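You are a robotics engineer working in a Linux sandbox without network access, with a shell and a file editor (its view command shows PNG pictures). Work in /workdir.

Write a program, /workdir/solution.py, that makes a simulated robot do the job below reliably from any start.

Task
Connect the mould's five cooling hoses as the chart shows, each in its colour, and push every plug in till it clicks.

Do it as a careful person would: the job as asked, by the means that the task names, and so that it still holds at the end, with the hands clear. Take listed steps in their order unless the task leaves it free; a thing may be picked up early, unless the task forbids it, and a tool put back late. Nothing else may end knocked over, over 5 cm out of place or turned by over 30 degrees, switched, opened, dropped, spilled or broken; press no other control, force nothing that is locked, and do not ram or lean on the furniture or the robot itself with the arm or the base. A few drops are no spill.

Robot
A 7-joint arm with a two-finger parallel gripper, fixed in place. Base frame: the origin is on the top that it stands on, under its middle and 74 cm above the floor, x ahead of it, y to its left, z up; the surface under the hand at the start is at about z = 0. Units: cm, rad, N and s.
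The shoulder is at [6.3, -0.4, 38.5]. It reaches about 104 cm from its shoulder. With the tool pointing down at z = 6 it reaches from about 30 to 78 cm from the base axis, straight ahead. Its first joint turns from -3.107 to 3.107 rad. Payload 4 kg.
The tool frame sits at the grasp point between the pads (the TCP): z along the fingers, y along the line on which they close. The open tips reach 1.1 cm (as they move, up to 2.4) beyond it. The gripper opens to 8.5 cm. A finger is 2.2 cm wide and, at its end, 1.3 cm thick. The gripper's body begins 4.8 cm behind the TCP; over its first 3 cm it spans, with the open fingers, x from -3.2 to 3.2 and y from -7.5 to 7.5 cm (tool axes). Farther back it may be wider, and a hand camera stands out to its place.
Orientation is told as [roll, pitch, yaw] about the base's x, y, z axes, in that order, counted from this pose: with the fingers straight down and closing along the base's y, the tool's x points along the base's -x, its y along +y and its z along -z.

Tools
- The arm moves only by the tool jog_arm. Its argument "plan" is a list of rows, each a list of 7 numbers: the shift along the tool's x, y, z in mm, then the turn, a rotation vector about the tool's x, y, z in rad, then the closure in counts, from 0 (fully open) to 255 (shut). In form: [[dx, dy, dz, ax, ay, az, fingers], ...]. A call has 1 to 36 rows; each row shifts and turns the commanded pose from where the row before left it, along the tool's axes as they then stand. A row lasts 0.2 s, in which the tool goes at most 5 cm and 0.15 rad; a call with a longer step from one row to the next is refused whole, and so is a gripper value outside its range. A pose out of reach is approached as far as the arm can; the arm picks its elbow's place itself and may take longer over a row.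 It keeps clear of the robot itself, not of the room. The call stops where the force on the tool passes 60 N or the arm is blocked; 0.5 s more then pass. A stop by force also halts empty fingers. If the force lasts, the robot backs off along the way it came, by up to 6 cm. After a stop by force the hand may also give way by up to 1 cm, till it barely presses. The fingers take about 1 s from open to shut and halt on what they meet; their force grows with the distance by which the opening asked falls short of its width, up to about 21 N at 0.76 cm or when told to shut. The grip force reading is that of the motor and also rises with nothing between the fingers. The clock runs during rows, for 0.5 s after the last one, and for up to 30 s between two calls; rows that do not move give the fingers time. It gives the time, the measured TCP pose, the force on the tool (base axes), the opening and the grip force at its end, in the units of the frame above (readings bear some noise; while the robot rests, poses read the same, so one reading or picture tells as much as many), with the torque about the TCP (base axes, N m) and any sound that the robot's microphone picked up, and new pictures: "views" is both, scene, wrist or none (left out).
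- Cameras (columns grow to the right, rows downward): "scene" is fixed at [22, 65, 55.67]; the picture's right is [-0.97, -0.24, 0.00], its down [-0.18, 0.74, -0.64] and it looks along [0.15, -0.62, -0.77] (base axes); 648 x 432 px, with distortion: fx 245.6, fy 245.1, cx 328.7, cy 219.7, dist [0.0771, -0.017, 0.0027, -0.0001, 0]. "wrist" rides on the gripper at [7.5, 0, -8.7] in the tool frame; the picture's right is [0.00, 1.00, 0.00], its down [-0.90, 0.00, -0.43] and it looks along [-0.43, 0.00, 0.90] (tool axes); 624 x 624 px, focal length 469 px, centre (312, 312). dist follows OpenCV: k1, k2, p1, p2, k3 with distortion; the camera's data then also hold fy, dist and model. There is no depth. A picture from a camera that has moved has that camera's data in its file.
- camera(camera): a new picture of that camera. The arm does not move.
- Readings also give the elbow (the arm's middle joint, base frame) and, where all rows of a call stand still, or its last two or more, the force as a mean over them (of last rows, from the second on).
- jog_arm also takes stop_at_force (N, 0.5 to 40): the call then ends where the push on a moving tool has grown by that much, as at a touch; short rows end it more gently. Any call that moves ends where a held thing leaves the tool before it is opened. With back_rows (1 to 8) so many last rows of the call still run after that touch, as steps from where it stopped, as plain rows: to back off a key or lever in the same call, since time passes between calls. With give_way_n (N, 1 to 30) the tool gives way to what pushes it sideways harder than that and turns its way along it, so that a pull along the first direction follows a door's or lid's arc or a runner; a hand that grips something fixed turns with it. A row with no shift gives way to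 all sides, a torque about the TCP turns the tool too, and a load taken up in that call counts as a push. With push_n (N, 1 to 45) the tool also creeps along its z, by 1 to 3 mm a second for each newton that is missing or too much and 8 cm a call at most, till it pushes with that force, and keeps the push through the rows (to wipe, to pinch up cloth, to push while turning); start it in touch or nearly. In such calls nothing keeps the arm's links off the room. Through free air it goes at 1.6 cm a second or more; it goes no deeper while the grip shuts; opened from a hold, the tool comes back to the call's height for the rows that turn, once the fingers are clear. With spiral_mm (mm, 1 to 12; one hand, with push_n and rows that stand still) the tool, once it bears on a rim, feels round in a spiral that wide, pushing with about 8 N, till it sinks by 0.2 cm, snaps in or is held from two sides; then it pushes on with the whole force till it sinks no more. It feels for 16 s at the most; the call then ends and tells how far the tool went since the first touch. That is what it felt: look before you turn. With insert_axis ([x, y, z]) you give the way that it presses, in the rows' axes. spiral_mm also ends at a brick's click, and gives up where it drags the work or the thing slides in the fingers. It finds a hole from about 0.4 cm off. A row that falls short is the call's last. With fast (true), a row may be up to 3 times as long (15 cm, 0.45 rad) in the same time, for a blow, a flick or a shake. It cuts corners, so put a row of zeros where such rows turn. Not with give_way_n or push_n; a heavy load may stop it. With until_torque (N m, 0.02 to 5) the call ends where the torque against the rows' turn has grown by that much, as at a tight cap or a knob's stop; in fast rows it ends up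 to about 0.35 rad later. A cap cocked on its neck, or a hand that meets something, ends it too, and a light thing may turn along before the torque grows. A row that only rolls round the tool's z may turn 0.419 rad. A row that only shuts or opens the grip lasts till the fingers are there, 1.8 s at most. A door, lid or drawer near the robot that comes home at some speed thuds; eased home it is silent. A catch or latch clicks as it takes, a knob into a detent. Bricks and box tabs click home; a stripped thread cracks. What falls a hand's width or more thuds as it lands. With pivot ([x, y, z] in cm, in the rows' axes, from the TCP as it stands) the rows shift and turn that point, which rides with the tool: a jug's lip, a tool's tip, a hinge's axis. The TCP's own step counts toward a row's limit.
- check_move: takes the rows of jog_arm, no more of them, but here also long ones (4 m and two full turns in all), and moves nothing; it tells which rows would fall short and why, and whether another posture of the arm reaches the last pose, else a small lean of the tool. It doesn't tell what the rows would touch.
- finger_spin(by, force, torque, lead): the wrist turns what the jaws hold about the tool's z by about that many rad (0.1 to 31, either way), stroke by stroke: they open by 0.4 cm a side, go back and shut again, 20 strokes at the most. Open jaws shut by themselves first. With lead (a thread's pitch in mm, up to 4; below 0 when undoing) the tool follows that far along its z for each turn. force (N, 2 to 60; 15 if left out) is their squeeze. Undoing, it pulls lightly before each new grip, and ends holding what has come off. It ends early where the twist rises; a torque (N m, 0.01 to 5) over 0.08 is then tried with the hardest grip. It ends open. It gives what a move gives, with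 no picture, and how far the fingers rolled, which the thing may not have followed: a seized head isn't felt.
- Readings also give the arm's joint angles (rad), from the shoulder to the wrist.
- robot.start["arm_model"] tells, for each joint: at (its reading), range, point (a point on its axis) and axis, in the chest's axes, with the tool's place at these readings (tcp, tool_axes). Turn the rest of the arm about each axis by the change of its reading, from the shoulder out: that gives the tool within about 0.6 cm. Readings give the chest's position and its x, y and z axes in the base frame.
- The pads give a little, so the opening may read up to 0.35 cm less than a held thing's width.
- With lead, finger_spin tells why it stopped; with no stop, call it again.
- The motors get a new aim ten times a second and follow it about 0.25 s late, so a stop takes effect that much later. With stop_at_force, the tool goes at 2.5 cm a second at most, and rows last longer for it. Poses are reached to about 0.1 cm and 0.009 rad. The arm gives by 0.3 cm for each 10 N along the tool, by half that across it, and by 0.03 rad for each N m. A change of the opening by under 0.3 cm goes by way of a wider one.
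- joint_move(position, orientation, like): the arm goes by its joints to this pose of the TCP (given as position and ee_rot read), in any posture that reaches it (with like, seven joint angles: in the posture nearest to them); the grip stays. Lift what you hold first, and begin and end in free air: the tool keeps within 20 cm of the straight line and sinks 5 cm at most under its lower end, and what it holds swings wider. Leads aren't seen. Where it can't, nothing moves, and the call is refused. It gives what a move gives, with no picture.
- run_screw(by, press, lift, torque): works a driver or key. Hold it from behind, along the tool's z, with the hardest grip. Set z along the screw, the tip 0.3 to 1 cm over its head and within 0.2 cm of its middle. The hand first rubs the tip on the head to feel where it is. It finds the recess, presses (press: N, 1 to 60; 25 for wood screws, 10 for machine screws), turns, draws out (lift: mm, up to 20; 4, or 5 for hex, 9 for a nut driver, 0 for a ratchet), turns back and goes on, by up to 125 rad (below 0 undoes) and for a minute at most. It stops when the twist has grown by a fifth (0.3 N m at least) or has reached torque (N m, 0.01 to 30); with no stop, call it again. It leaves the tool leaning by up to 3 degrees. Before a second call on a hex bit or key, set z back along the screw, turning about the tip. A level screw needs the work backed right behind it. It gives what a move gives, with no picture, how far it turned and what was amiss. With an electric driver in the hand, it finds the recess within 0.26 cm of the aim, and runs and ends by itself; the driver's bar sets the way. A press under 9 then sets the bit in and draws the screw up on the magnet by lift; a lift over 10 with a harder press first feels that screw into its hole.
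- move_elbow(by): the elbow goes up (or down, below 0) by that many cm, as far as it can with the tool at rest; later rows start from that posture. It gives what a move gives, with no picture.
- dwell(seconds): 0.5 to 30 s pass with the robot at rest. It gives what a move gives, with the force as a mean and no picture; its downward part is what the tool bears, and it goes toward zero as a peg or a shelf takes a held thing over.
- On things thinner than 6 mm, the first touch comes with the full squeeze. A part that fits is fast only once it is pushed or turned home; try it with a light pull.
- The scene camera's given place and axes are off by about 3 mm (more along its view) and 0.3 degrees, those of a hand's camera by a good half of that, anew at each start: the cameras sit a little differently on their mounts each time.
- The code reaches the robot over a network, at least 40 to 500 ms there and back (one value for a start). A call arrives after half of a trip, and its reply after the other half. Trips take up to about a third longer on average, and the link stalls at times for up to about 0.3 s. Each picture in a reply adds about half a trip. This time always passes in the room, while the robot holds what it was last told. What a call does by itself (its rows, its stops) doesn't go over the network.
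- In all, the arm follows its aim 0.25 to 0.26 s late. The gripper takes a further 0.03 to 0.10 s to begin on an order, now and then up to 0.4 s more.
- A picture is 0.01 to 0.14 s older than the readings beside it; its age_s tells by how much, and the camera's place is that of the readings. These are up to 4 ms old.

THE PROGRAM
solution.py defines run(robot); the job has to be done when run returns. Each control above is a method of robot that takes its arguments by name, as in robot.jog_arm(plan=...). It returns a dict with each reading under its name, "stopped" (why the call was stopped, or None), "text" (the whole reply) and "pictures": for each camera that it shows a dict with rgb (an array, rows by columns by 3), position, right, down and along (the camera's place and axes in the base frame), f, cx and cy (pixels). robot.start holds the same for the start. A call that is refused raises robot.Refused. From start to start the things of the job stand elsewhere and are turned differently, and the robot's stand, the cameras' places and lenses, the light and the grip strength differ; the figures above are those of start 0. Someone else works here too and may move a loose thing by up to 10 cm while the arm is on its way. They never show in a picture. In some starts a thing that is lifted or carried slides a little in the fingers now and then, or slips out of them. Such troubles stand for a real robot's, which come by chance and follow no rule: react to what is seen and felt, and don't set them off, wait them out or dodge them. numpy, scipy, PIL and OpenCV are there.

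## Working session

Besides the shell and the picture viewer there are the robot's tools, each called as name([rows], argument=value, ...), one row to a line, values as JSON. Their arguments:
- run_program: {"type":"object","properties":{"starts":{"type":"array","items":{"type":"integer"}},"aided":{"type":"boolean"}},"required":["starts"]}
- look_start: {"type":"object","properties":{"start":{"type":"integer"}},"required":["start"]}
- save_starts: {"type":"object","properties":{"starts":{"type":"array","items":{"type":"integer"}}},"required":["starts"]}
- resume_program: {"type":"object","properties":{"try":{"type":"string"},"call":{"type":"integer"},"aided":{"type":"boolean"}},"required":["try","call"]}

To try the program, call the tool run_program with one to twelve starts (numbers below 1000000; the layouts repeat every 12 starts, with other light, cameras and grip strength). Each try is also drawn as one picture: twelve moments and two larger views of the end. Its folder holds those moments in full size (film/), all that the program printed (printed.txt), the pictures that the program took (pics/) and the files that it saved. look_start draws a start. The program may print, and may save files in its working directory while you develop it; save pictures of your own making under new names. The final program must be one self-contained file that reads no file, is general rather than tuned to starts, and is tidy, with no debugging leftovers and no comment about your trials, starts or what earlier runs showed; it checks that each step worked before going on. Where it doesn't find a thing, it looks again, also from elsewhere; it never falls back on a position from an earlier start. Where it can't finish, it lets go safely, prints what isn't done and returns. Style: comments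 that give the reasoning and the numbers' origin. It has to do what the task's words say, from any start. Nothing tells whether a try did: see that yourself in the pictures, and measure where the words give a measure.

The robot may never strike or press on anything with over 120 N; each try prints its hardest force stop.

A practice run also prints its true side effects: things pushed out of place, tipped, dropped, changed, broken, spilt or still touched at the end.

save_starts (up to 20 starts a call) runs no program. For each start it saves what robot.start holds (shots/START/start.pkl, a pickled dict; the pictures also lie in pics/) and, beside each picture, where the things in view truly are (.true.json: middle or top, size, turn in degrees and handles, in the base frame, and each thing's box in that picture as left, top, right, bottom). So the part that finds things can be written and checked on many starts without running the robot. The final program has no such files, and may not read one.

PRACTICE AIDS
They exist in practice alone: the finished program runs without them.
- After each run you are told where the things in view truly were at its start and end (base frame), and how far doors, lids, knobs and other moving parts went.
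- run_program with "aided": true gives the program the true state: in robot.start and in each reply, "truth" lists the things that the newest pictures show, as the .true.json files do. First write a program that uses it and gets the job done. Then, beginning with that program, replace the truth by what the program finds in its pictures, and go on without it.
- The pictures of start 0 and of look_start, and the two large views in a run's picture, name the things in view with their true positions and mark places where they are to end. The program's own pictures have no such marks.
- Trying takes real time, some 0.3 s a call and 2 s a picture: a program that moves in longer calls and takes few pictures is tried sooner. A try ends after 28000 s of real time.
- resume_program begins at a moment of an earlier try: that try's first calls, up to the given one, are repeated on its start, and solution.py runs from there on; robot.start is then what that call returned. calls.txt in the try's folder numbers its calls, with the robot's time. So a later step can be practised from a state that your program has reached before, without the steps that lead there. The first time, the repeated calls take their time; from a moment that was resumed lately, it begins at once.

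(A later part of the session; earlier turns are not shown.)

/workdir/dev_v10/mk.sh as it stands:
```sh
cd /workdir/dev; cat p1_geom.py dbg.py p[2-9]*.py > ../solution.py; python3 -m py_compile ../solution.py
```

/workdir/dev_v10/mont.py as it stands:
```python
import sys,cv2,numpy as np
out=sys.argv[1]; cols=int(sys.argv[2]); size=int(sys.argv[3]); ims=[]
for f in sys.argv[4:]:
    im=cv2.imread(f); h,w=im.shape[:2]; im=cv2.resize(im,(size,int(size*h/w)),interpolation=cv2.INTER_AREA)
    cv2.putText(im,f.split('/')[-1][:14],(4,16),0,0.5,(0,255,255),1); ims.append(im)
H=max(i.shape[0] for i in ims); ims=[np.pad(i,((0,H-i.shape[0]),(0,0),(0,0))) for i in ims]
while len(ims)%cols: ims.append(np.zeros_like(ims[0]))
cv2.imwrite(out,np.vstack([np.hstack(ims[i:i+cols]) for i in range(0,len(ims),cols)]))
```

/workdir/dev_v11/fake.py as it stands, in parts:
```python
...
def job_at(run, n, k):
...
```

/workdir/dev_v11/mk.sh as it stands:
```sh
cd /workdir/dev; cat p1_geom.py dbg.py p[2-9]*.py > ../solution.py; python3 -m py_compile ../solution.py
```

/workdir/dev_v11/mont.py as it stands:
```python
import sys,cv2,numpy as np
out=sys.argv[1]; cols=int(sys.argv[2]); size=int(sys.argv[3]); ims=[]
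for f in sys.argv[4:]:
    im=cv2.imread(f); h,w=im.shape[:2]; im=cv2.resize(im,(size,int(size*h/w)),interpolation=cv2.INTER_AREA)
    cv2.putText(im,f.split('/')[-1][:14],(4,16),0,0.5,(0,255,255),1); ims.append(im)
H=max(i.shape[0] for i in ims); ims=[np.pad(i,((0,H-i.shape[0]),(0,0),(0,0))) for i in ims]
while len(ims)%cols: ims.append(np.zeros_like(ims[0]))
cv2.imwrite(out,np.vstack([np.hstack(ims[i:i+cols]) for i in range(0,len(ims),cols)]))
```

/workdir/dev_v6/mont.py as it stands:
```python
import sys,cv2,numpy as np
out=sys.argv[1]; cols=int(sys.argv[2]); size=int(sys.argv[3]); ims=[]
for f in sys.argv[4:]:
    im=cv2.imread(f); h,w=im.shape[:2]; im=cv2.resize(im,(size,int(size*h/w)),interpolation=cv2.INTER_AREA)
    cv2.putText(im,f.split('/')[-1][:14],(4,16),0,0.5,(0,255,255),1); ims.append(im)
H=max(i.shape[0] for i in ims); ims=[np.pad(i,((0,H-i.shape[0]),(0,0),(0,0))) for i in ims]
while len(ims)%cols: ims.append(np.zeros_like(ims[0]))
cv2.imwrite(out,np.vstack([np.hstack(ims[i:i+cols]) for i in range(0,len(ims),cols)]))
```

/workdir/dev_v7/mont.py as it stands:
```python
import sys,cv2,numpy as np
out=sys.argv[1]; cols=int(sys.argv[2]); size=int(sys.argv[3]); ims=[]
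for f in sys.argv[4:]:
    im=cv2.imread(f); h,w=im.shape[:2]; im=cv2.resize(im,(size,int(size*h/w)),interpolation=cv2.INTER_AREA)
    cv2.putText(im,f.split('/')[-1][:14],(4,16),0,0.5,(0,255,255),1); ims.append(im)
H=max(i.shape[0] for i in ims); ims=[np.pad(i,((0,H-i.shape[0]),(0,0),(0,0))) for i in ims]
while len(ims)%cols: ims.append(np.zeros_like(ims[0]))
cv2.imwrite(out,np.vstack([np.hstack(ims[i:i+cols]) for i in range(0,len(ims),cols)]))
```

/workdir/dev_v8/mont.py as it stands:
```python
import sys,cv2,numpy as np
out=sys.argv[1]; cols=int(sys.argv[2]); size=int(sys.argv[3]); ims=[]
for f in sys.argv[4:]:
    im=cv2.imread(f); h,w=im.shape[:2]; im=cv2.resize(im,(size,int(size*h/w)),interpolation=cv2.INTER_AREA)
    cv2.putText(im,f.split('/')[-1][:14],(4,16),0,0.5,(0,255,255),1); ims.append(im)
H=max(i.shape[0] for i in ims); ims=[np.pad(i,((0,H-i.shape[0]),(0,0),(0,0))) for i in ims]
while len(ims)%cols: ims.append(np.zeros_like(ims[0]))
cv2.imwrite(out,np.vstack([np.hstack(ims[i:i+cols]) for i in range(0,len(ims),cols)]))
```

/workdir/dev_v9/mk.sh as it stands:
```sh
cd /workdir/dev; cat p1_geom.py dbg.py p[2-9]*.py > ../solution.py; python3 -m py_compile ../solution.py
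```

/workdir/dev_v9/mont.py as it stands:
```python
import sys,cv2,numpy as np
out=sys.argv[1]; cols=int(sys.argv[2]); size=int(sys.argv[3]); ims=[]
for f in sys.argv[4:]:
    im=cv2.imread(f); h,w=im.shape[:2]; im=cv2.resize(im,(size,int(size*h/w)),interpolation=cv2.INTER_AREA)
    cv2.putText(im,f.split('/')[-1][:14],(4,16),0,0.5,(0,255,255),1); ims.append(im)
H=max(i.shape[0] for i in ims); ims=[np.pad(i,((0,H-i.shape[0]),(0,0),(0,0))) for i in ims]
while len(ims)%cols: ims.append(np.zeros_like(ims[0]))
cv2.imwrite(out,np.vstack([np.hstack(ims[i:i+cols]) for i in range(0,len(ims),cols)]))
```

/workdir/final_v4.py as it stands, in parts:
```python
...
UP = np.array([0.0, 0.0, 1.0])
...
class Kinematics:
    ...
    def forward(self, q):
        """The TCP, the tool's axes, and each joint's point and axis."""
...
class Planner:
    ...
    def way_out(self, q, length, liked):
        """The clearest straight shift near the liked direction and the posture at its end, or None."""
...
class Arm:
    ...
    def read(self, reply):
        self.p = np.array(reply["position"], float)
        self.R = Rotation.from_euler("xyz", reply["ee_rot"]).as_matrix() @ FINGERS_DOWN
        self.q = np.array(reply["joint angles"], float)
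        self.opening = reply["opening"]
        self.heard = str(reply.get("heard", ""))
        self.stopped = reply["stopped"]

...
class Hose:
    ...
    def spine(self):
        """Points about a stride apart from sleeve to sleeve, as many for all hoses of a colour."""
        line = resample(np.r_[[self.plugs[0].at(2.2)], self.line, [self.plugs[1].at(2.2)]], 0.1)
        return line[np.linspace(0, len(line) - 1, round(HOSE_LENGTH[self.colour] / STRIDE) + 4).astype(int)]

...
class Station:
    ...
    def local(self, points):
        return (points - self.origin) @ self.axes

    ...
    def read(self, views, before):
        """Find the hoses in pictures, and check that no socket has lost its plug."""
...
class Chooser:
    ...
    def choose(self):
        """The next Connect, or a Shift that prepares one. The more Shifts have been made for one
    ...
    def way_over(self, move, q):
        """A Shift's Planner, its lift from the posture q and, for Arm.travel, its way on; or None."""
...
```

run_program(starts=[156,157,158,159,160,161,162,163,164,165,166,167])

```text
start 156: the program ran to its end; ended at 1105 s after 506 calls; force stops 0; side effects: none; picture: runs/050_start156/film.png
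truly, at the start (base frame, cm): blue hose middle [38.4, 35.4, 0.8]; hose plug middle [61.6, 36.7, 0.8], turned 137.0 degrees; hose plug middle [16.4, 28.3, 1.5], turned -86.0 degrees; red hose middle [34.2, 33.9, 0.5]; hose plug middle [61.7, 32.8, 0.8], turned 160.0 degrees; hose plug middle [6.9, 36.7, 0.8], turned 174.0 degrees; blue hose middle [31.4, 28.6, 0.5]; hose plug middle [54.9, 28.8, 0.8], turned 7.0 degrees; hose plug middle [7.9, 28.9, 0.8], turned -7.0 degrees; black hose middle [36.4, 19.0, 0.5]; hose plug middle [51.9, 18.6, 0.8], turned 5.0 degrees; hose plug middle [20.9, 20.1, 0.8], turned -5.0 degrees; red hose middle [40.8, 21.1, 0.5]; hose plug middle [68.2, 17.8, 0.8], turned 143.0 degrees; hose plug middle [13.5, 24.3, 0.8], turned 180.0 degrees
truly, at the end (base frame, cm): blue hose middle [38.3, 7.7, 21.8]; hose plug middle [50.5, 8.2, 11.6], turned -121.0 degrees; hose plug middle [27.8, 8.2, 9.1], turned 39.0 degrees; red hose middle [32.5, 8.5, 24.0]; hose plug middle [44.5, 8.2, 11.6], turned -106.0 degrees; hose plug middle [22.2, 8.2, 9.1], turned 30.0 degrees; blue hose middle [35.5, 12.2, 22.3]; hose plug middle [44.5, 13.8, 11.6], turned -106.0 degrees; hose plug middle [27.8, 13.8, 9.1], turned 126.0 degrees; black hose middle [52.9, 14.3, 20.0]; hose plug middle [50.5, 13.8, 11.6], turned 67.0 degrees; hose plug middle [55.5, 13.8, 11.6], turned 15.0 degrees; red hose middle [38.4, 11.6, 22.2]; hose plug middle [55.5, 8.2, 11.6], turned -91.0 degrees; hose plug middle [22.2, 13.8, 9.1], turned 36.0 degrees

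start 157: the program ran to its end; ended at 1546 s after 621 calls; force stops 0; side effects: none; picture: runs/050_start157/film.png
truly, at the start (base frame, cm): blue hose middle [23.8, 63.5, 0.5]; hose plug middle [42.3, 77.8, 0.8], turned -151.0 degrees; hose plug middle [5.2, 49.3, 0.8], turned -151.0 degrees; red hose middle [15.7, 47.2, 1.0]; hose plug middle [25.4, 72.5, 1.0], turned -101.0 degrees; hose plug middle [0.8, 24.4, 0.8], turned 46.0 degrees; blue hose middle [19.8, 58.1, 0.8]; hose plug middle [32.3, 78.0, 0.8], turned 38.0 degrees; hose plug middle [6.1, 39.2, 0.8], turned 47.0 degrees; black hose middle [26.1, 48.1, 0.5]; hose plug middle [36.1, 60.0, 0.8], turned 113.0 degrees; hose plug middle [15.9, 36.4, 0.8], turned 47.0 degrees; red hose middle [21.1, 48.5, 0.7]; hose plug middle [41.6, 66.7, 0.8], turned 47.0 degrees; hose plug middle [-0.9, 32.0, 0.8], turned 39.0 degrees; hose chart middle [63.1, 45.4, 13.3], turned -122.0 degrees
truly, at the end (base frame, cm): blue hose middle [26.5, 38.2, 22.4]; hose plug middle [32.3, 44.8, 11.6], turned 0.0 degrees; hose plug middle [20.5, 33.0, 9.1], turned 150.0 degrees; red hose middle [30.3, 38.2, 22.3]; hose plug middle [44.0, 48.6, 11.6], turned -166.0 degrees; hose plug middle [16.5, 29.0, 9.1], turned -151.0 degrees; blue hose middle [32.6, 36.9, 21.8]; hose plug middle [40.5, 45.0, 11.6], turned 69.0 degrees; hose plug middle [24.5, 29.0, 9.1], turned 150.0 degrees; black hose middle [38.6, 51.0, 20.1]; hose plug middle [36.6, 49.0, 11.6], turned -37.0 degrees; hose plug middle [40.1, 52.5, 11.6], turned -179.0 degrees; red hose middle [29.6, 31.6, 23.9]; hose plug middle [36.3, 40.8, 11.6], turned 72.0 degrees; hose plug middle [20.5, 25.0, 9.1], turned 151.0 degrees
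Looking again: the plug has slid in the fingers.

start 158: the program ran to its end; ended at 1235 s after 513 calls; force stops 0; side effects: none; picture: runs/050_start158/film.png
truly, at the start (base frame, cm): blue hose middle [52.5, 45.8, 0.5]; hose plug middle [76.0, 46.8, 0.8], turned 178.0 degrees; hose plug middle [29.0, 45.2, 0.8], turned -167.0 degrees; red hose middle [56.5, 37.5, 0.5]; hose plug middle [83.6, 32.7, 0.8], turned 67.0 degrees; hose plug middle [29.3, 40.2, 0.8], turned 21.0 degrees; blue hose middle [45.4, 34.9, 0.7]; hose plug middle [68.5, 38.9, 0.8], turned -175.0 degrees; hose plug middle [22.3, 31.1, 0.8], turned -14.0 degrees; black hose middle [47.2, 29.4, 0.5]; hose plug middle [62.7, 29.3, 0.8], turned 0.0 degrees; hose plug middle [31.7, 29.4, 0.8], turned 1.0 degrees; red hose middle [55.9, 32.5, 0.7]; hose plug middle [83.3, 30.8, 0.8], turned 80.0 degrees; hose plug middle [28.7, 36.1, 0.8], turned 169.0 degrees
truly, at the end (base frame, cm): blue hose middle [45.8, 23.4, 22.4]; hose plug middle [54.5, 23.8, 11.6], turned -10.0 degrees; hose plug middle [37.8, 23.8, 9.1], turned 105.0 degrees; red hose middle [48.4, 20.7, 22.2]; hose plug middle [65.5, 18.2, 11.6], turned -76.0 degrees; hose plug middle [32.2, 23.8, 9.1], turned -30.0 degrees; blue hose middle [48.8, 18.3, 21.8]; hose plug middle [60.5, 18.2, 11.6], turned 30.0 degrees; hose plug middle [37.8, 18.2, 9.1], turned 105.0 degrees; black hose middle [63.0, 24.5, 20.0]; hose plug middle [60.5, 23.9, 11.6], turned 65.0 degrees; hose plug middle [65.5, 23.8, 11.6], turned 15.0 degrees; red hose middle [43.3, 19.0, 24.0]; hose plug middle [32.2, 18.2, 9.1], turned 30.0 degrees; hose plug middle [54.5, 18.2, 11.6], turned 120.0 degrees

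start 159: the program ran to its end; ended at 1282 s after 615 calls; force stops 0; side effects: none; picture: runs/050_start159/film.png
truly, at the start (base frame, cm): blue hose middle [28.1, 44.4, 0.5]; hose plug middle [44.6, 61.1, 0.8], turned -139.0 degrees; hose plug middle [11.3, 27.9, 0.8], turned -124.0 degrees; red hose middle [39.0, 48.6, 0.5]; hose plug middle [59.1, 67.5, 0.8], turned -151.0 degrees; hose plug middle [18.6, 30.2, 0.8], turned -135.0 degrees; blue hose middle [38.0, 29.4, 0.5]; hose plug middle [55.4, 45.2, 0.8], turned 58.0 degrees; hose plug middle [20.3, 13.9, 0.8], turned -87.0 degrees; black hose middle [46.3, 38.2, 1.0]; hose plug middle [54.8, 51.1, 0.8], turned 50.0 degrees; hose plug middle [36.4, 26.3, 0.9], turned -132.0 degrees; red hose middle [45.4, 43.7, 0.5]; hose plug middle [63.8, 64.1, 0.8], turned 123.0 degrees; hose plug middle [26.4, 23.8, 0.8], turned 61.0 degrees
truly, at the end (base frame, cm): blue hose middle [50.3, 25.3, 21.7]; hose plug middle [58.2, 34.4, 11.6], turned -68.0 degrees; hose plug middle [42.1, 18.4, 9.1], turned 73.0 degrees; red hose middle [45.4, 22.9, 24.0]; hose plug middle [38.2, 14.4, 9.1], turned 76.0 degrees; hose plug middle [54.0, 30.2, 11.6], turned 179.0 degrees; blue hose middle [44.1, 27.7, 22.3]; hose plug middle [50.0, 34.2, 11.6], turned 27.0 degrees; hose plug middle [38.2, 22.3, 9.1], turned 136.0 degrees; black hose middle [56.3, 39.6, 20.1]; hose plug middle [57.8, 41.9, 11.6], turned 13.0 degrees; hose plug middle [54.2, 38.4, 11.6], turned 75.0 degrees; red hose middle [47.9, 27.5, 22.3]; hose plug middle [61.7, 38.0, 11.6], turned -46.0 degrees; hose plug middle [34.2, 18.4, 9.1], turned 81.0 degrees

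start 160: the program ran to its end; ended at 1197 s after 488 calls; force stops 0; side effects: none; picture: runs/050_start160/film.png
truly, at the start (base frame, cm): blue hose middle [19.0, 61.3, 0.5]; hose plug middle [35.5, 78.1, 0.8], turned -139.0 degrees; hose plug middle [2.3, 44.8, 0.8], turned -124.0 degrees; red hose middle [16.8, 53.9, 0.5]; hose plug middle [36.1, 73.5, 0.8], turned -146.0 degrees; hose plug middle [-2.8, 34.6, 0.8], turned -133.0 degrees; blue hose middle [29.4, 55.4, 0.8]; hose plug middle [48.2, 69.3, 0.8], turned 42.0 degrees; hose plug middle [9.8, 42.5, 0.8], turned 39.0 degrees; black hose middle [30.0, 52.9, 0.5]; hose plug middle [38.7, 65.7, 0.8], turned 61.0 degrees; hose plug middle [20.1, 40.9, 0.8], turned 46.0 degrees; red hose middle [26.9, 54.0, 0.5]; hose plug middle [45.1, 74.6, 0.8], turned 55.0 degrees; hose plug middle [8.5, 33.7, 0.8], turned 34.0 degrees; hose chart middle [62.1, 40.9, 13.3], turned -149.0 degrees
truly, at the end (base frame, cm): blue hose middle [29.3, 42.2, 22.3]; hose plug middle [35.8, 48.3, 11.6], turned 86.0 degrees; hose plug middle [24.0, 36.5, 9.1], turned 135.0 degrees; red hose middle [31.9, 35.9, 24.2]; hose plug middle [39.8, 44.3, 11.6], turned 12.0 degrees; hose plug middle [24.1, 28.6, 9.2], turned 165.0 degrees; blue hose middle [36.1, 40.1, 21.7]; hose plug middle [44.0, 48.6, 11.6], turned 105.0 degrees; hose plug middle [28.0, 32.5, 9.1], turned 135.0 degrees; black hose middle [41.8, 53.9, 20.1]; hose plug middle [43.6, 56.1, 11.6], turned -1.0 degrees; hose plug middle [40.0, 52.6, 11.6], turned 98.0 degrees; red hose middle [33.3, 42.3, 22.2]; hose plug middle [47.5, 52.1, 11.6], turned -31.0 degrees; hose plug middle [20.1, 32.6, 9.2], turned 1.0 degrees

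start 161: the program ran to its end; ended at 1233 s after 511 calls; force stops 0; side effects: none; picture: runs/050_start161/film.png
truly, at the start (base frame, cm): blue hose middle [26.7, 48.5, 0.5]; hose plug middle [43.1, 65.3, 0.8], turned -139.0 degrees; hose plug middle [10.0, 32.0, 0.8], turned -124.0 degrees; red hose middle [35.0, 39.4, 1.0]; hose plug middle [49.5, 62.7, 0.8], turned 52.0 degrees; hose plug middle [18.7, 17.4, 0.8], turned 48.0 degrees; blue hose middle [40.5, 42.3, 0.7]; hose plug middle [59.3, 56.1, 0.8], turned 87.0 degrees; hose plug middle [19.3, 32.6, 0.8], turned 18.0 degrees; black hose middle [41.0, 39.2, 1.0]; hose plug middle [51.2, 51.0, 0.8], turned 142.0 degrees; hose plug middle [30.8, 27.6, 0.8], turned -44.0 degrees; red hose middle [37.4, 41.2, 0.5]; hose plug middle [56.3, 61.0, 0.8], turned 87.0 degrees; hose plug middle [16.1, 23.9, 0.8], turned 28.0 degrees
truly, at the end (base frame, cm): blue hose middle [43.2, 25.4, 21.8]; hose plug middle [51.1, 34.4, 11.6], turned -60.0 degrees; hose plug middle [35.1, 18.4, 9.1], turned 109.0 degrees; red hose middle [39.4, 21.4, 24.0]; hose plug middle [46.9, 30.2, 11.6], turned 74.0 degrees; hose plug middle [31.1, 14.4, 9.1], turned 136.0 degrees; blue hose middle [36.4, 28.5, 22.3]; hose plug middle [31.1, 22.3, 9.1], turned 36.0 degrees; hose plug middle [42.9, 34.2, 11.6], turned 135.0 degrees; black hose middle [48.6, 40.3, 20.1]; hose plug middle [47.2, 38.4, 11.6], turned -126.0 degrees; hose plug middle [50.7, 41.9, 11.6], turned -58.0 degrees; red hose middle [41.5, 27.6, 22.2]; hose plug middle [54.7, 38.0, 11.6], turned -46.0 degrees; hose plug middle [27.1, 18.4, 9.1], turned -104.0 degrees

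start 162: the program ran to its end; ended at 2279 s after 949 calls; force stops 0; side effects: none; picture: runs/050_start162/film.png
truly, at the start (base frame, cm): blue hose middle [13.8, 48.6, 0.5]; hose plug middle [29.7, 65.9, 0.8], turned -137.0 degrees; hose plug middle [-2.4, 31.5, 0.8], turned -121.0 degrees; red hose middle [12.8, 43.4, 0.5]; hose plug middle [31.9, 63.2, 0.8], turned -150.0 degrees; hose plug middle [-6.7, 24.0, 0.8], turned -132.0 degrees; blue hose middle [17.0, 42.4, 0.5]; hose plug middle [33.5, 59.2, 0.8], turned 62.0 degrees; hose plug middle [0.2, 25.9, 0.8], turned -117.0 degrees; black hose middle [22.4, 41.2, 1.0]; hose plug middle [34.7, 50.4, 0.8], turned 37.0 degrees; hose plug middle [8.4, 34.7, 1.4], turned 137.0 degrees; red hose middle [24.8, 44.4, 0.5]; hose plug middle [42.5, 65.4, 0.8], turned -163.0 degrees; hose plug middle [7.0, 23.4, 0.8], turned -116.0 degrees; hose chart middle [70.4, 46.5, 13.3], turned -115.0 degrees
truly, at the end (base frame, cm): blue hose middle [32.7, 29.4, 21.7]; hose plug middle [40.5, 38.0, 11.6], turned 74.0 degrees; hose plug middle [24.5, 21.9, 9.1], turned 158.0 degrees; red hose middle [25.6, 25.4, 23.7]; hose plug middle [36.3, 33.8, 11.8], turned -58.0 degrees; hose plug middle [20.5, 18.0, 9.1], turned -103.0 degrees; blue hose middle [25.9, 31.5, 22.4]; hose plug middle [32.3, 37.7, 11.6], turned -158.0 degrees; hose plug middle [20.5, 25.9, 9.1], turned -89.0 degrees; black hose middle [38.1, 43.9, 20.2]; hose plug middle [36.5, 42.0, 11.6], turned -91.0 degrees; hose plug middle [40.1, 45.4, 11.6], turned -59.0 degrees; red hose middle [30.2, 30.7, 22.4]; hose plug middle [44.0, 41.5, 11.6], turned -107.0 degrees; hose plug middle [16.5, 22.0, 9.1], turned -129.0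 degrees
Socket D is empty again.
Looking again: the plug lies too tight.
Looking again: the plug lies too tight.

start 163: the program ran to its end; ended at 1453 s after 627 calls; force stops 0; side effects: none; picture: runs/050_start163/film.png
truly, at the start (base frame, cm): blue hose middle [23.3, 64.5, 0.5]; hose plug middle [40.4, 80.6, 0.8], turned -142.0 degrees; hose plug middle [5.9, 48.7, 0.8], turned -122.0 degrees; red hose middle [18.7, 47.5, 0.9]; hose plug middle [41.6, 61.4, 1.1], turned 170.0 degrees; hose plug middle [0.0, 27.7, 0.8], turned -42.0 degrees; blue hose middle [20.5, 51.3, 0.8]; hose plug middle [37.6, 67.2, 0.8], turned 64.0 degrees; hose plug middle [1.5, 37.7, 0.8], turned 61.0 degrees; black hose middle [26.5, 47.5, 0.5]; hose plug middle [37.0, 58.8, 0.8], turned -89.0 degrees; hose plug middle [15.7, 36.3, 0.8], turned 46.0 degrees; red hose middle [23.8, 47.9, 0.5]; hose plug middle [41.3, 69.2, 0.8], turned 93.0 degrees; hose plug middle [6.0, 26.9, 0.8], turned 11.0 degrees
truly, at the end (base frame, cm): blue hose middle [36.2, 40.1, 21.8]; hose plug middle [44.0, 48.6, 11.6], turned 11.0 degrees; hose plug middle [28.0, 32.5, 9.1], turned 165.0 degrees; red hose middle [34.1, 42.0, 22.3]; hose plug middle [47.6, 52.1, 11.6], turned 37.0 degrees; hose plug middle [20.1, 32.5, 9.1], turned 165.0 degrees; blue hose middle [29.7, 41.7, 22.4]; hose plug middle [35.8, 48.3, 11.6], turned -106.0 degrees; hose plug middle [24.0, 36.5, 9.1], turned -45.0 degrees; black hose middle [41.4, 54.6, 20.0]; hose plug middle [40.0, 52.6, 11.6], turned 117.0 degrees; hose plug middle [43.7, 56.1, 11.6], turned 60.0 degrees; red hose middle [32.1, 35.9, 24.0]; hose plug middle [39.8, 44.3, 11.6], turned 75.0 degrees; hose plug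 middle [24.1, 28.6, 9.1], turned 151.0 degrees

start 164: the program ran to its end; ended at 1049 s after 515 calls; force stops 0; side effects: hs black hose3 a on the floor; hs black hose3 b on the floor; picture: runs/050_start164/film.png
truly, at the start (base frame, cm): blue hose middle [53.8, -23.5, 0.5]; hose plug middle [69.5, -40.8, 0.8], turned 123.0 degrees; hose plug middle [39.9, -4.7, 0.8], turned 125.0 degrees; red hose middle [42.0, -13.3, 0.7]; hose plug middle [64.9, -27.7, 0.8], turned 157.0 degrees; hose plug middle [23.5, 6.6, 0.8], turned -157.0 degrees; blue hose middle [36.6, -13.9, 0.5]; hose plug middle [54.4, -29.4, 0.8], turned 134.0 degrees; hose plug middle [19.1, 1.8, 0.8], turned 151.0 degrees; black hose middle [36.9, -22.7, 0.9]; hose plug middle [46.1, -35.2, 0.8], turned -59.0 degrees; hose plug middle [26.9, -10.9, 0.9], turned 133.0 degrees; red hose middle [36.7, -21.1, 0.5]; hose plug middle [57.4, -38.8, 0.8], turned 119.0 degrees; hose plug middle [14.6, -4.9, 0.8], turned 173.0 degrees
truly, at the end (base frame, cm): blue hose middle [29.6, -31.8, 21.8]; hose plug middle [38.0, -40.5, 11.6], turned -165.0 degrees; hose plug middle [22.0, -24.4, 9.1], turned -10.0 degrees; red hose middle [25.3, -27.7, 24.0]; hose plug middle [33.8, -36.3, 11.6], turned -164.0 degrees; hose plug middle [18.0, -20.5, 9.1], turned -30.0 degrees; blue hose middle [31.2, -25.9, 22.4]; hose plug middle [37.7, -32.3, 11.6], turned -150.0 degrees; hose plug middle [26.0, -20.4, 9.1], turned 39.0 degrees; black hose middle [79.2, -15.8, -73.5]; hose plug middle [81.1, -0.5, -73.2], turned 89.0 degrees; hose plug middle [75.4, -30.9, -73.2], turned 73.0 degrees; red hose middle [31.7, -29.7, 22.2]; hose plug middle [41.5, -44.0, 11.6], turned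 -135.0 degrees; hose plug middle [22.0, -16.5, 9.1], turned -74.0 degrees
Looking again: the arm stopped: stopped in row 5: the held thing left the tool.
Looking again: the next hose isn't to be seen.
Looking again: the next hose isn't to be seen.
Giving up: the next hose isn't to be seen.
Not done: the black hose from 4 to 1.

start 165: the program ran to its end; ended at 1223 s after 541 calls; force stops 1, the hardest at 60 N; side effects: none; picture: runs/050_start165/film.png
truly, at the start (base frame, cm): blue hose middle [61.3, -32.3, 0.5]; hose plug middle [79.1, -47.7, 0.8], turned 134.0 degrees; hose plug middle [43.8, -16.6, 0.8], turned 151.0 degrees; red hose middle [46.8, -21.4, 0.5]; hose plug middle [65.6, -41.4, 0.8], turned 118.0 degrees; hose plug middle [28.4, -1.0, 0.8], turned 136.0 degrees; blue hose middle [41.9, -30.3, 0.5]; hose plug middle [61.5, -43.2, 0.8], turned 142.0 degrees; hose plug middle [22.4, -17.1, 0.8], turned 159.0 degrees; black hose middle [48.2, -43.7, 0.5]; hose plug middle [39.1, -31.1, 0.8], turned -59.0 degrees; red hose middle [48.6, -30.6, 0.5]; hose plug middle [69.6, -48.4, 0.8], turned 125.0 degrees; hose plug middle [28.0, -12.4, 0.8], turned 142.0 degrees
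truly, at the end (base frame, cm): blue hose middle [35.9, -36.5, 22.3]; hose plug middle [29.4, -31.1, 9.1], turned -110.0 degrees; hose plug middle [41.2, -42.9, 11.6], turned 76.0 degrees; red hose middle [34.9, -40.5, 22.3]; hose plug middle [45.0, -54.7, 11.6], turned -136.0 degrees; hose plug middle [25.5, -27.1, 9.1], turned -15.0 degrees; blue hose middle [32.9, -43.5, 21.8]; hose plug middle [41.5, -51.1, 11.6], turned -72.0 degrees; hose plug middle [25.5, -35.0, 9.1], turned 60.0 degrees; black hose middle [48.6, -43.4, 0.5]; hose plug middle [57.9, -56.0, 0.8], turned -20.0 degrees; hose plug middle [40.4, -30.2, 0.8], turned -73.0 degrees; red hose middle [29.2, -38.6, 24.0]; hose plug middle [37.3, -46.8, 11.6], turned -16.0 degrees; hose plug middle [21.5, -31.1, 9.1], turned 45.0 degrees
Looking again: the hose is caught.
Looking again: the hose is caught.
Looking again: the hose is caught.
Looking again: a black hose is trapped.
Looking again: a black hose is trapped.
Giving up: a black hose is trapped.
Not done: the black hose from 4 to 1.

start 166: the program ran to its end; ended at 1001 s after 479 calls; force stops 0; side effects: none; picture: runs/050_start166/film.png
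truly, at the start (base frame, cm): blue hose middle [61.9, 25.0, 0.5]; hose plug middle [85.4, 25.2, 0.8], turned 176.0 degrees; hose plug middle [38.4, 25.2, 0.8], turned -169.0 degrees; red hose middle [43.7, 22.2, 0.5]; hose plug middle [71.2, 21.9, 0.8], turned 166.0 degrees; hose plug middle [16.2, 23.1, 0.8], turned -179.0 degrees; blue hose middle [47.0, 18.0, 0.5]; hose plug middle [70.5, 18.2, 0.8], turned 176.0 degrees; hose plug middle [23.5, 18.2, 0.8], turned -170.0 degrees; black hose middle [59.5, 13.1, 0.5]; hose plug middle [74.9, 14.7, 0.8], turned 9.0 degrees; hose plug middle [44.0, 12.4, 0.8], turned -2.0 degrees; red hose middle [49.5, 11.2, 0.5]; hose plug middle [76.9, 12.8, 0.8], turned 166.0 degrees; hose plug middle [22.0, 11.1, 0.8], turned 176.0 degrees
truly, at the end (base frame, cm): blue hose middle [45.8, 3.7, 22.3]; hose plug middle [54.5, 3.8, 11.6], turned 25.0 degrees; hose plug middle [37.8, 3.8, 9.1], turned 106.0 degrees; red hose middle [42.5, -1.4, 24.0]; hose plug middle [54.5, -1.8, 11.6], turned -105.0 degrees; hose plug middle [32.2, -1.8, 9.1], turned 30.0 degrees; blue hose middle [48.5, -2.2, 21.8]; hose plug middle [60.5, -1.8, 11.6], turned -104.0 degrees; hose plug middle [37.8, -1.8, 9.1], turned 65.0 degrees; black hose middle [62.6, 3.5, 20.1]; hose plug middle [65.5, 3.8, 11.6], turned -63.0 degrees; hose plug middle [60.5, 3.9, 11.6], turned 53.0 degrees; red hose middle [48.8, 0.4, 22.3]; hose plug middle [65.5, -1.8, 11.6], turned -30.0 degrees; hose plug middle [32.2, 3.8, 9.1], turned 106.0 degrees

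start 167: the program ran to its end; ended at 1417 s after 576 calls; force stops 0; side effects: none; picture: runs/050_start167/film.png
truly, at the start (base frame, cm): blue hose middle [56.6, -10.0, 0.5]; hose plug middle [33.0, -10.0, 0.8], turned -4.0 degrees; hose plug middle [80.1, -10.3, 0.8], turned 11.0 degrees; red hose middle [52.4, 3.2, 0.5]; hose plug middle [24.9, 3.4, 0.8], turned -25.0 degrees; hose plug middle [79.8, 3.8, 0.8], turned -3.0 degrees; blue hose middle [46.1, 7.3, 5.9]; hose plug middle [41.8, 25.7, 2.4], turned -147.0 degrees; hose plug middle [60.5, -7.5, 0.9], turned 57.0 degrees; black hose middle [53.4, 6.4, 0.5]; hose plug middle [37.9, 7.1, 0.8], turned 179.0 degrees; hose plug middle [68.9, 5.5, 0.8], turned 176.0 degrees; red hose middle [45.3, -1.2, 0.5]; hose plug middle [18.6, -6.8, 0.8], turned 2.0 degrees; hose plug middle [72.6, 0.3, 0.8], turned 4.0 degrees; hose chart middle [37.4, 36.7, 13.3], turned 5.0 degrees
truly, at the end (base frame, cm): blue hose middle [56.1, 17.3, 21.7]; hose plug middle [44.5, 16.8, 11.6], turned -124.0 degrees; hose plug middle [67.2, 16.8, 9.1], turned -74.0 degrees; red hose middle [56.6, 13.5, 22.2]; hose plug middle [39.5, 16.8, 11.6], turned 90.0 degrees; hose plug middle [72.8, 11.1, 9.1], turned 135.0 degrees; blue hose middle [59.3, 10.8, 22.4]; hose plug middle [50.5, 11.2, 11.6], turned -105.0 degrees; hose plug middle [67.2, 11.2, 9.1], turned 27.0 degrees; black hose middle [41.7, 11.2, 20.2]; hose plug middle [39.5, 11.2, 11.6], turned 130.0 degrees; hose plug middle [44.5, 11.2, 11.6], turned -75.0 degrees; red hose middle [61.6, 15.5, 23.9]; hose plug middle [72.8, 16.8, 9.1], turned 151.0 degrees; hose plug middle [50.5, 16.8, 11.6], turned -60.0 degrees
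Looking again: the plug has slid in the fingers.
```

```bash
cd /workdir; ls runs/050_start164 runs/050_start164/film; ls runs/050_start164/pics | wc -l; cat runs/050_start164/printed.txt; awk '{printf "%s:%s:%s ", $1,$2,substr($4,1,3)}' runs/050_start164/calls.txt | cut -c2500-5200
```

```text
runs/050_start164:
calls.txt
film
film.png
pics
printed.txt
solution.py

runs/050_start164/film:
00_0s.png
01_37s.png
02_81s.png
03_116s.png
04_169s.png
05_240s.png
06_335s.png
07_478s.png
08_658s.png
09_772s.png
10_905s.png
11_1049s.png
200
Looking again: the arm stopped: stopped in row 5: the held thing left the tool.
Looking again: the next hose isn't to be seen.
Looking again: the next hose isn't to be seen.
Giving up: the next hose isn't to be seen.
Not done: the black hose from 4 to 1.
191:398.4:jog 192:401.3:jog 193:402.2:jog 194:403.6:jog 195:408.2:jog 196:417.6:jog 197:420.4:joi 198:421.3:joi 199:422.9:jog 200:422.9:cam 201:426.1:joi 202:429.5:joi 203:431.1:joi 204:431.1:cam 205:434.3:joi 206:436.4:joi 207:436.4:cam 208:438.8:joi 209:441.1:joi 210:442.1:joi 211:442.2:cam 212:451.8:jog 213:454.9:joi 214:458.0:joi 215:461.0:joi 216:463.2:jog 217:465.8:jog 218:466.9:jog 219:469.5:jog 220:470.8:jog 221:471.6:joi 222:473.8:jog 223:474.6:joi 224:477.5:jog 225:478.3:joi 226:481.6:jog 227:482.4:joi 228:485.7:jog 229:486.4:joi 230:489.4:jog 231:490.2:joi 232:492.2:jog 233:493.3:jog 234:500.5:joi 235:501.9:joi 236:503.4:jog 237:503.5:cam 238:506.2:joi 239:506.2:cam 240:510.3:joi 241:514.0:joi 242:515.4:joi 243:515.4:cam 244:518.8:joi 245:520.3:joi 246:520.4:cam 247:525.0:joi 248:525.8:joi 249:525.9:cam 250:527.9:joi 251:529.9:joi 252:531.2:joi 253:531.3:cam 254:534.4:joi 255:537.2:joi 256:538.5:joi 257:538.6:cam 258:543.4:jog 259:545.4:joi 260:548.4:joi 261:550.9:joi 262:553.2:joi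 263:554.5:joi 264:554.6:cam 265:556.5:joi 266:558.2:joi 267:558.3:cam 268:560.8:jog 269:563.4:jog 270:564.5:jog 271:568.9:jog 272:572.2:joi 273:574.6:joi 274:576.7:joi 275:577.8:joi 276:577.9:cam 277:579.9:jog 278:581.0:jog 279:581.9:jog 280:585.5:jog 281:589.9:jog 282:591.2:jog 283:595.0:jog 284:595.9:jog 285:597.3:jog 286:601.9:jog 287:611.3:jog 288:615.2:joi 289:616.8:jog 290:616.8:cam 291:619.5:joi 292:619.6:cam 293:623.6:joi 294:627.4:joi 295:628.7:joi 296:628.7:cam 297:632.1:joi 298:633.7:joi 299:633.7:cam 300:638.0:joi 301:638.8:joi 302:638.9:cam 303:641.0:joi 304:642.9:joi 305:644.2:joi 306:644.3:cam 307:647.5:joi 308:650.1:joi 309:651.4:joi 310:651.5:cam 311:656.0:jog 312:658.1:joi 313:660.0:joi 314:662.0:joi 315:663.0:joi 316:663.1:cam 317:664.6:joi 318:666.1:joi 319:667.2:joi 320:667.2:cam 321:669.7:jog 322:672.2:jog 323:673.2:jog 324:674.3:jog 325:678.8:jog 326:683.0:joi 327:686.1:joi 328:687.1:joi 329:687.1:cam 330:688.9:jog 331:690.1:jog 332:691.1:jog 333:694.6:jog 334:698.7:jog 335:700.1:jog 336:703.2:jog 337:704.2:jog 338:705.5:jog 339:710.1:jog 340:719.5:jog 341:721.7:joi 342:723.4:joi 343:725.1:jog 344:725.2:cam 345:728.4:joi 346:731.8:joi 347:733.3:joi 348:733.3:cam 349:736.5:joi 350:738.6:joi 351:738.6:cam 352:741.0:joi 353:743.3:joi 354:744.3:joi 355:744.4:cam 356:748.5:joi 357:748.6:cam 358:751.2:joi 359:753.2:joi 360:754.0:joi 361:754.1:cam 362:756.3:joi 363:758.6:joi 364:760.5:joi 365:762.1:joi 366:762.2:cam 367:767.9:jog 368:769.7:joi 369:771.7:joi 370:773.8:joi 371:776.0:joi 372:778.3:joi 373:780.3:joi 374:780.4:cam 375:783.5:joi 376:783.5:cam 377:785.9:jog 378:788.5:jog 379:789.4:jog 380:790.6:jog 381:794.9:jog 382:797.7:joi 383:800.2:joi
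```

View /workdir/runs/050_start164/film.png

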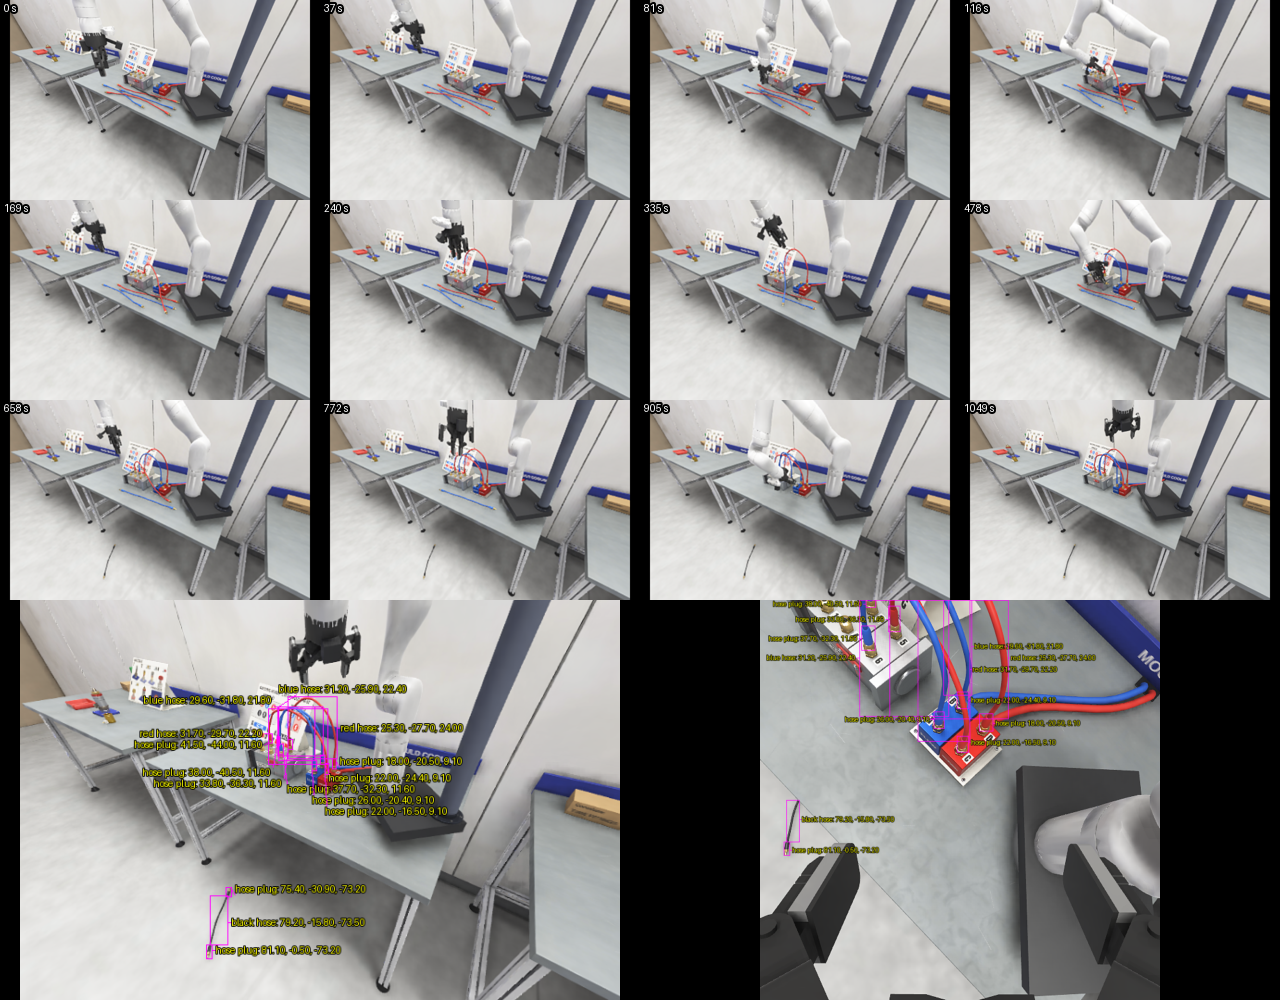

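```bash
cd /workdir; sh dev/mk.sh; cp final_v4.py /tmp/keep_v4.py; cat > /tmp/a.py <<'E'
exec(open('/workdir/dev/fake.py').read())
job = job_at(49, 152, 5); st = job.station
m = job.chooser.choose()
print('hold', st.local(m.hold.p), m.hold.R.T @ st.axes, 'spine0', st.local(m.hose.spine()[[0, 1, 2, -2, -1]]))
pl, lift, find = job.chooser.way_over(m, m.hold.q)
q = pl.way_out(m.hold.q, m.rise, UP)[1]; r = find(q)
p, R = st.arm.kin.forward(r.path)[:2]
for i in range(0, 25, 3): print(st.local(p[i]), R[i][:, 2] @ st.axes)
print([st.local(d[0]) for d in m.descent], st.local(m.drop.p), st.edge)
for h in st.hoses: print(h.colour, st.local(h.spine()[::4])[:, :2].round().astype(int).tolist())
E
OMP_NUM_THREADS=1 python3 /tmp/a.py; python3 - <<'E'
import cv2
a=cv2.imread('/workdir/runs/050_start164/film/07_478s.png'); print(a.shape); h,w=a.shape[:2]
cv2.imwrite('/tmp/m.jpg',cv2.resize(a[int(h*.15):int(h*.75),int(w*.2):int(w*.8)],None,fx=3,fy=3,interpolation=cv2.INTER_CUBIC))
E
```

```text
  prove red 1 2 least 10.6 risk 3.4 total 10.6
  shift red price 0.9 3.3 up 2.0 = 3.2 turn 5 rise 36 [ 4.5  13.28  2.72] -> [ 0.85 17.    3.08] haul 31 [-39.5   0.   47.5] extra 0.0 tilt 0.00
  shift red price 1.1 2.7 up 1.8 = 3.2 turn 8 rise 36 [ 6.43 13.1   2.5 ] -> [ 9.85 20.    2.95] haul 32 [-41.   0.  49.] extra 0.0 tilt 0.00
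  shift black price 1.4 4.2 up 0.0 = 2.8 turn 27 rise 5 [-27.01  10.68   2.73] -> [-18.44  20.     3.01] haul 0 [20.2 -0.  28.2] extra 0.2 tilt 0.35
hold [-27.01  10.68   2.73] [[-0.81 -0.41  0.42]
 [-0.46  0.89  0.  ]
 [-0.37 -0.19 -0.91]] spine0 [[-27.68  10.34   0.76]
 [-26.18  10.3    0.76]
 [-24.69  10.24   0.75]
 [  0.46   7.07   0.7 ]
 [  1.93   6.8    0.77]]
[-27.01  10.68   7.73] [-0.37 -0.19 -0.91]
[-25.64  11.1    8.81] [-0.39 -0.22 -0.89]
[-22.52  12.13  11.39] [-0.37 -0.23 -0.9 ]
[-17.83  13.64  15.13] [-0.31 -0.22 -0.93]
[-12.63  15.34  19.47] [-0.23 -0.19 -0.95]
[-7.35 17.06 23.71] [-0.15 -0.14 -0.98]
[-2.74 18.54 27.54] [-0.09 -0.09 -0.99]
[ 0.42 19.57 30.11] [-0.06 -0.03 -1.  ]
[ 1.76 20.   31.21] [-0.09  0.   -1.  ]
[array([ 1.76, 20.  , 31.21]), array([ 1.76, 20.  , 28.21]), array([-18.44,  20.  ,   9.01])] [-18.44  20.     3.01] 24.290058198366026
red [[-6, -3], [-5, -3], [-6, -3], [-10, -4], [-15, -3], [-21, -3], [-26, -2], [-28, -3], [-28, -3], [-28, -3]]
red [[-41, 6], [-35, 6], [-29, 7], [-23, 8], [-17, 10], [-11, 11], [-5, 13], [1, 13], [7, 13], [13, 12]]
blue [[1, -3], [0, -3], [-3, -4], [-8, -3], [-14, -3], [-19, -3], [-21, -3], [-22, -3]]
blue [[-42, 14], [-36, 14], [-30, 14], [-24, 14], [-18, 15], [-13, 15], [-7, 16], [-1, 16]]
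black [[-28, 10], [-22, 10], [-16, 9], [-10, 9], [-4, 8], [2, 7]]
(400, 640, 3)
```

View /tmp/m.jpg

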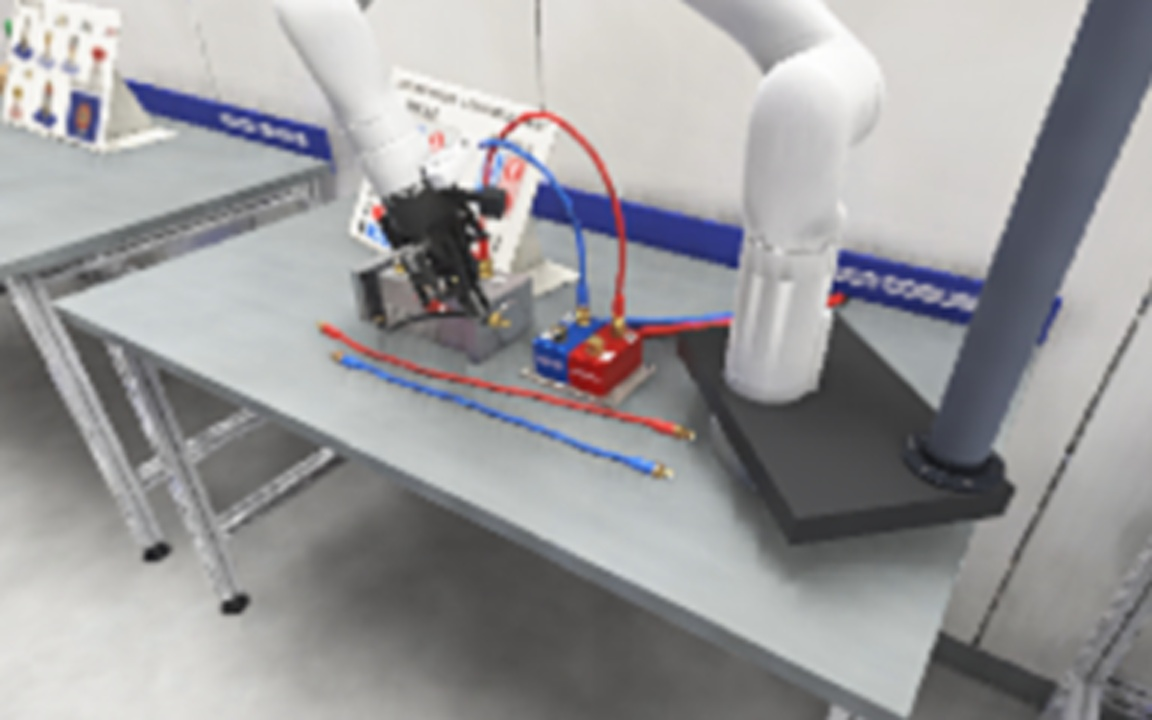

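```bash
cd /workdir; d=runs/049_start152; sed -n '/^SHIFT black/,/^survey/p' $d/log.txt | cut -c1-200; python3 dev/mont.py /tmp/m.jpg 2 900 $d/scene09.jpg $d/scene10.jpg; awk '$2>455 && $2<530 {printf "%s:%s:%s ", $1,$2,substr($4,1,3)}' $d/calls.txt
```

```text
SHIFT black
  at grip [-0.09  0.07 -0.54] stopped in row 10: the force on the tool changed by as much as was asked; the commanded pose now lies on the row's line, as far along as the tool got
  opening 1.47
  scene 9 t 524
  scene 10 t 526
HEARD thud at 542.1
HEARD thud at 543.5
  leave [-16.01  21.71   9.67] [-18.43  30.62  29.65] False
survey 6 4 views t 576 cpu 93
211:478.8:jog 212:482.0:joi 213:485.1:joi 214:488.2:joi 215:490.4:jog 216:493.0:jog 217:494.7:jog 218:497.4:jog 219:498.8:jog 220:499.6:joi 221:501.9:jog 222:502.7:joi 223:505.8:jog 224:506.6:joi 225:509.9:jog 226:510.7:joi 227:514.1:jog 228:514.9:joi 229:518.0:jog 230:518.8:joi 231:521.1:jog 232:521.9:joi 233:523.2:jog 234:524.0:joi 235:524.1:cam 236:525.9:jog 237:526.0:cam 
```

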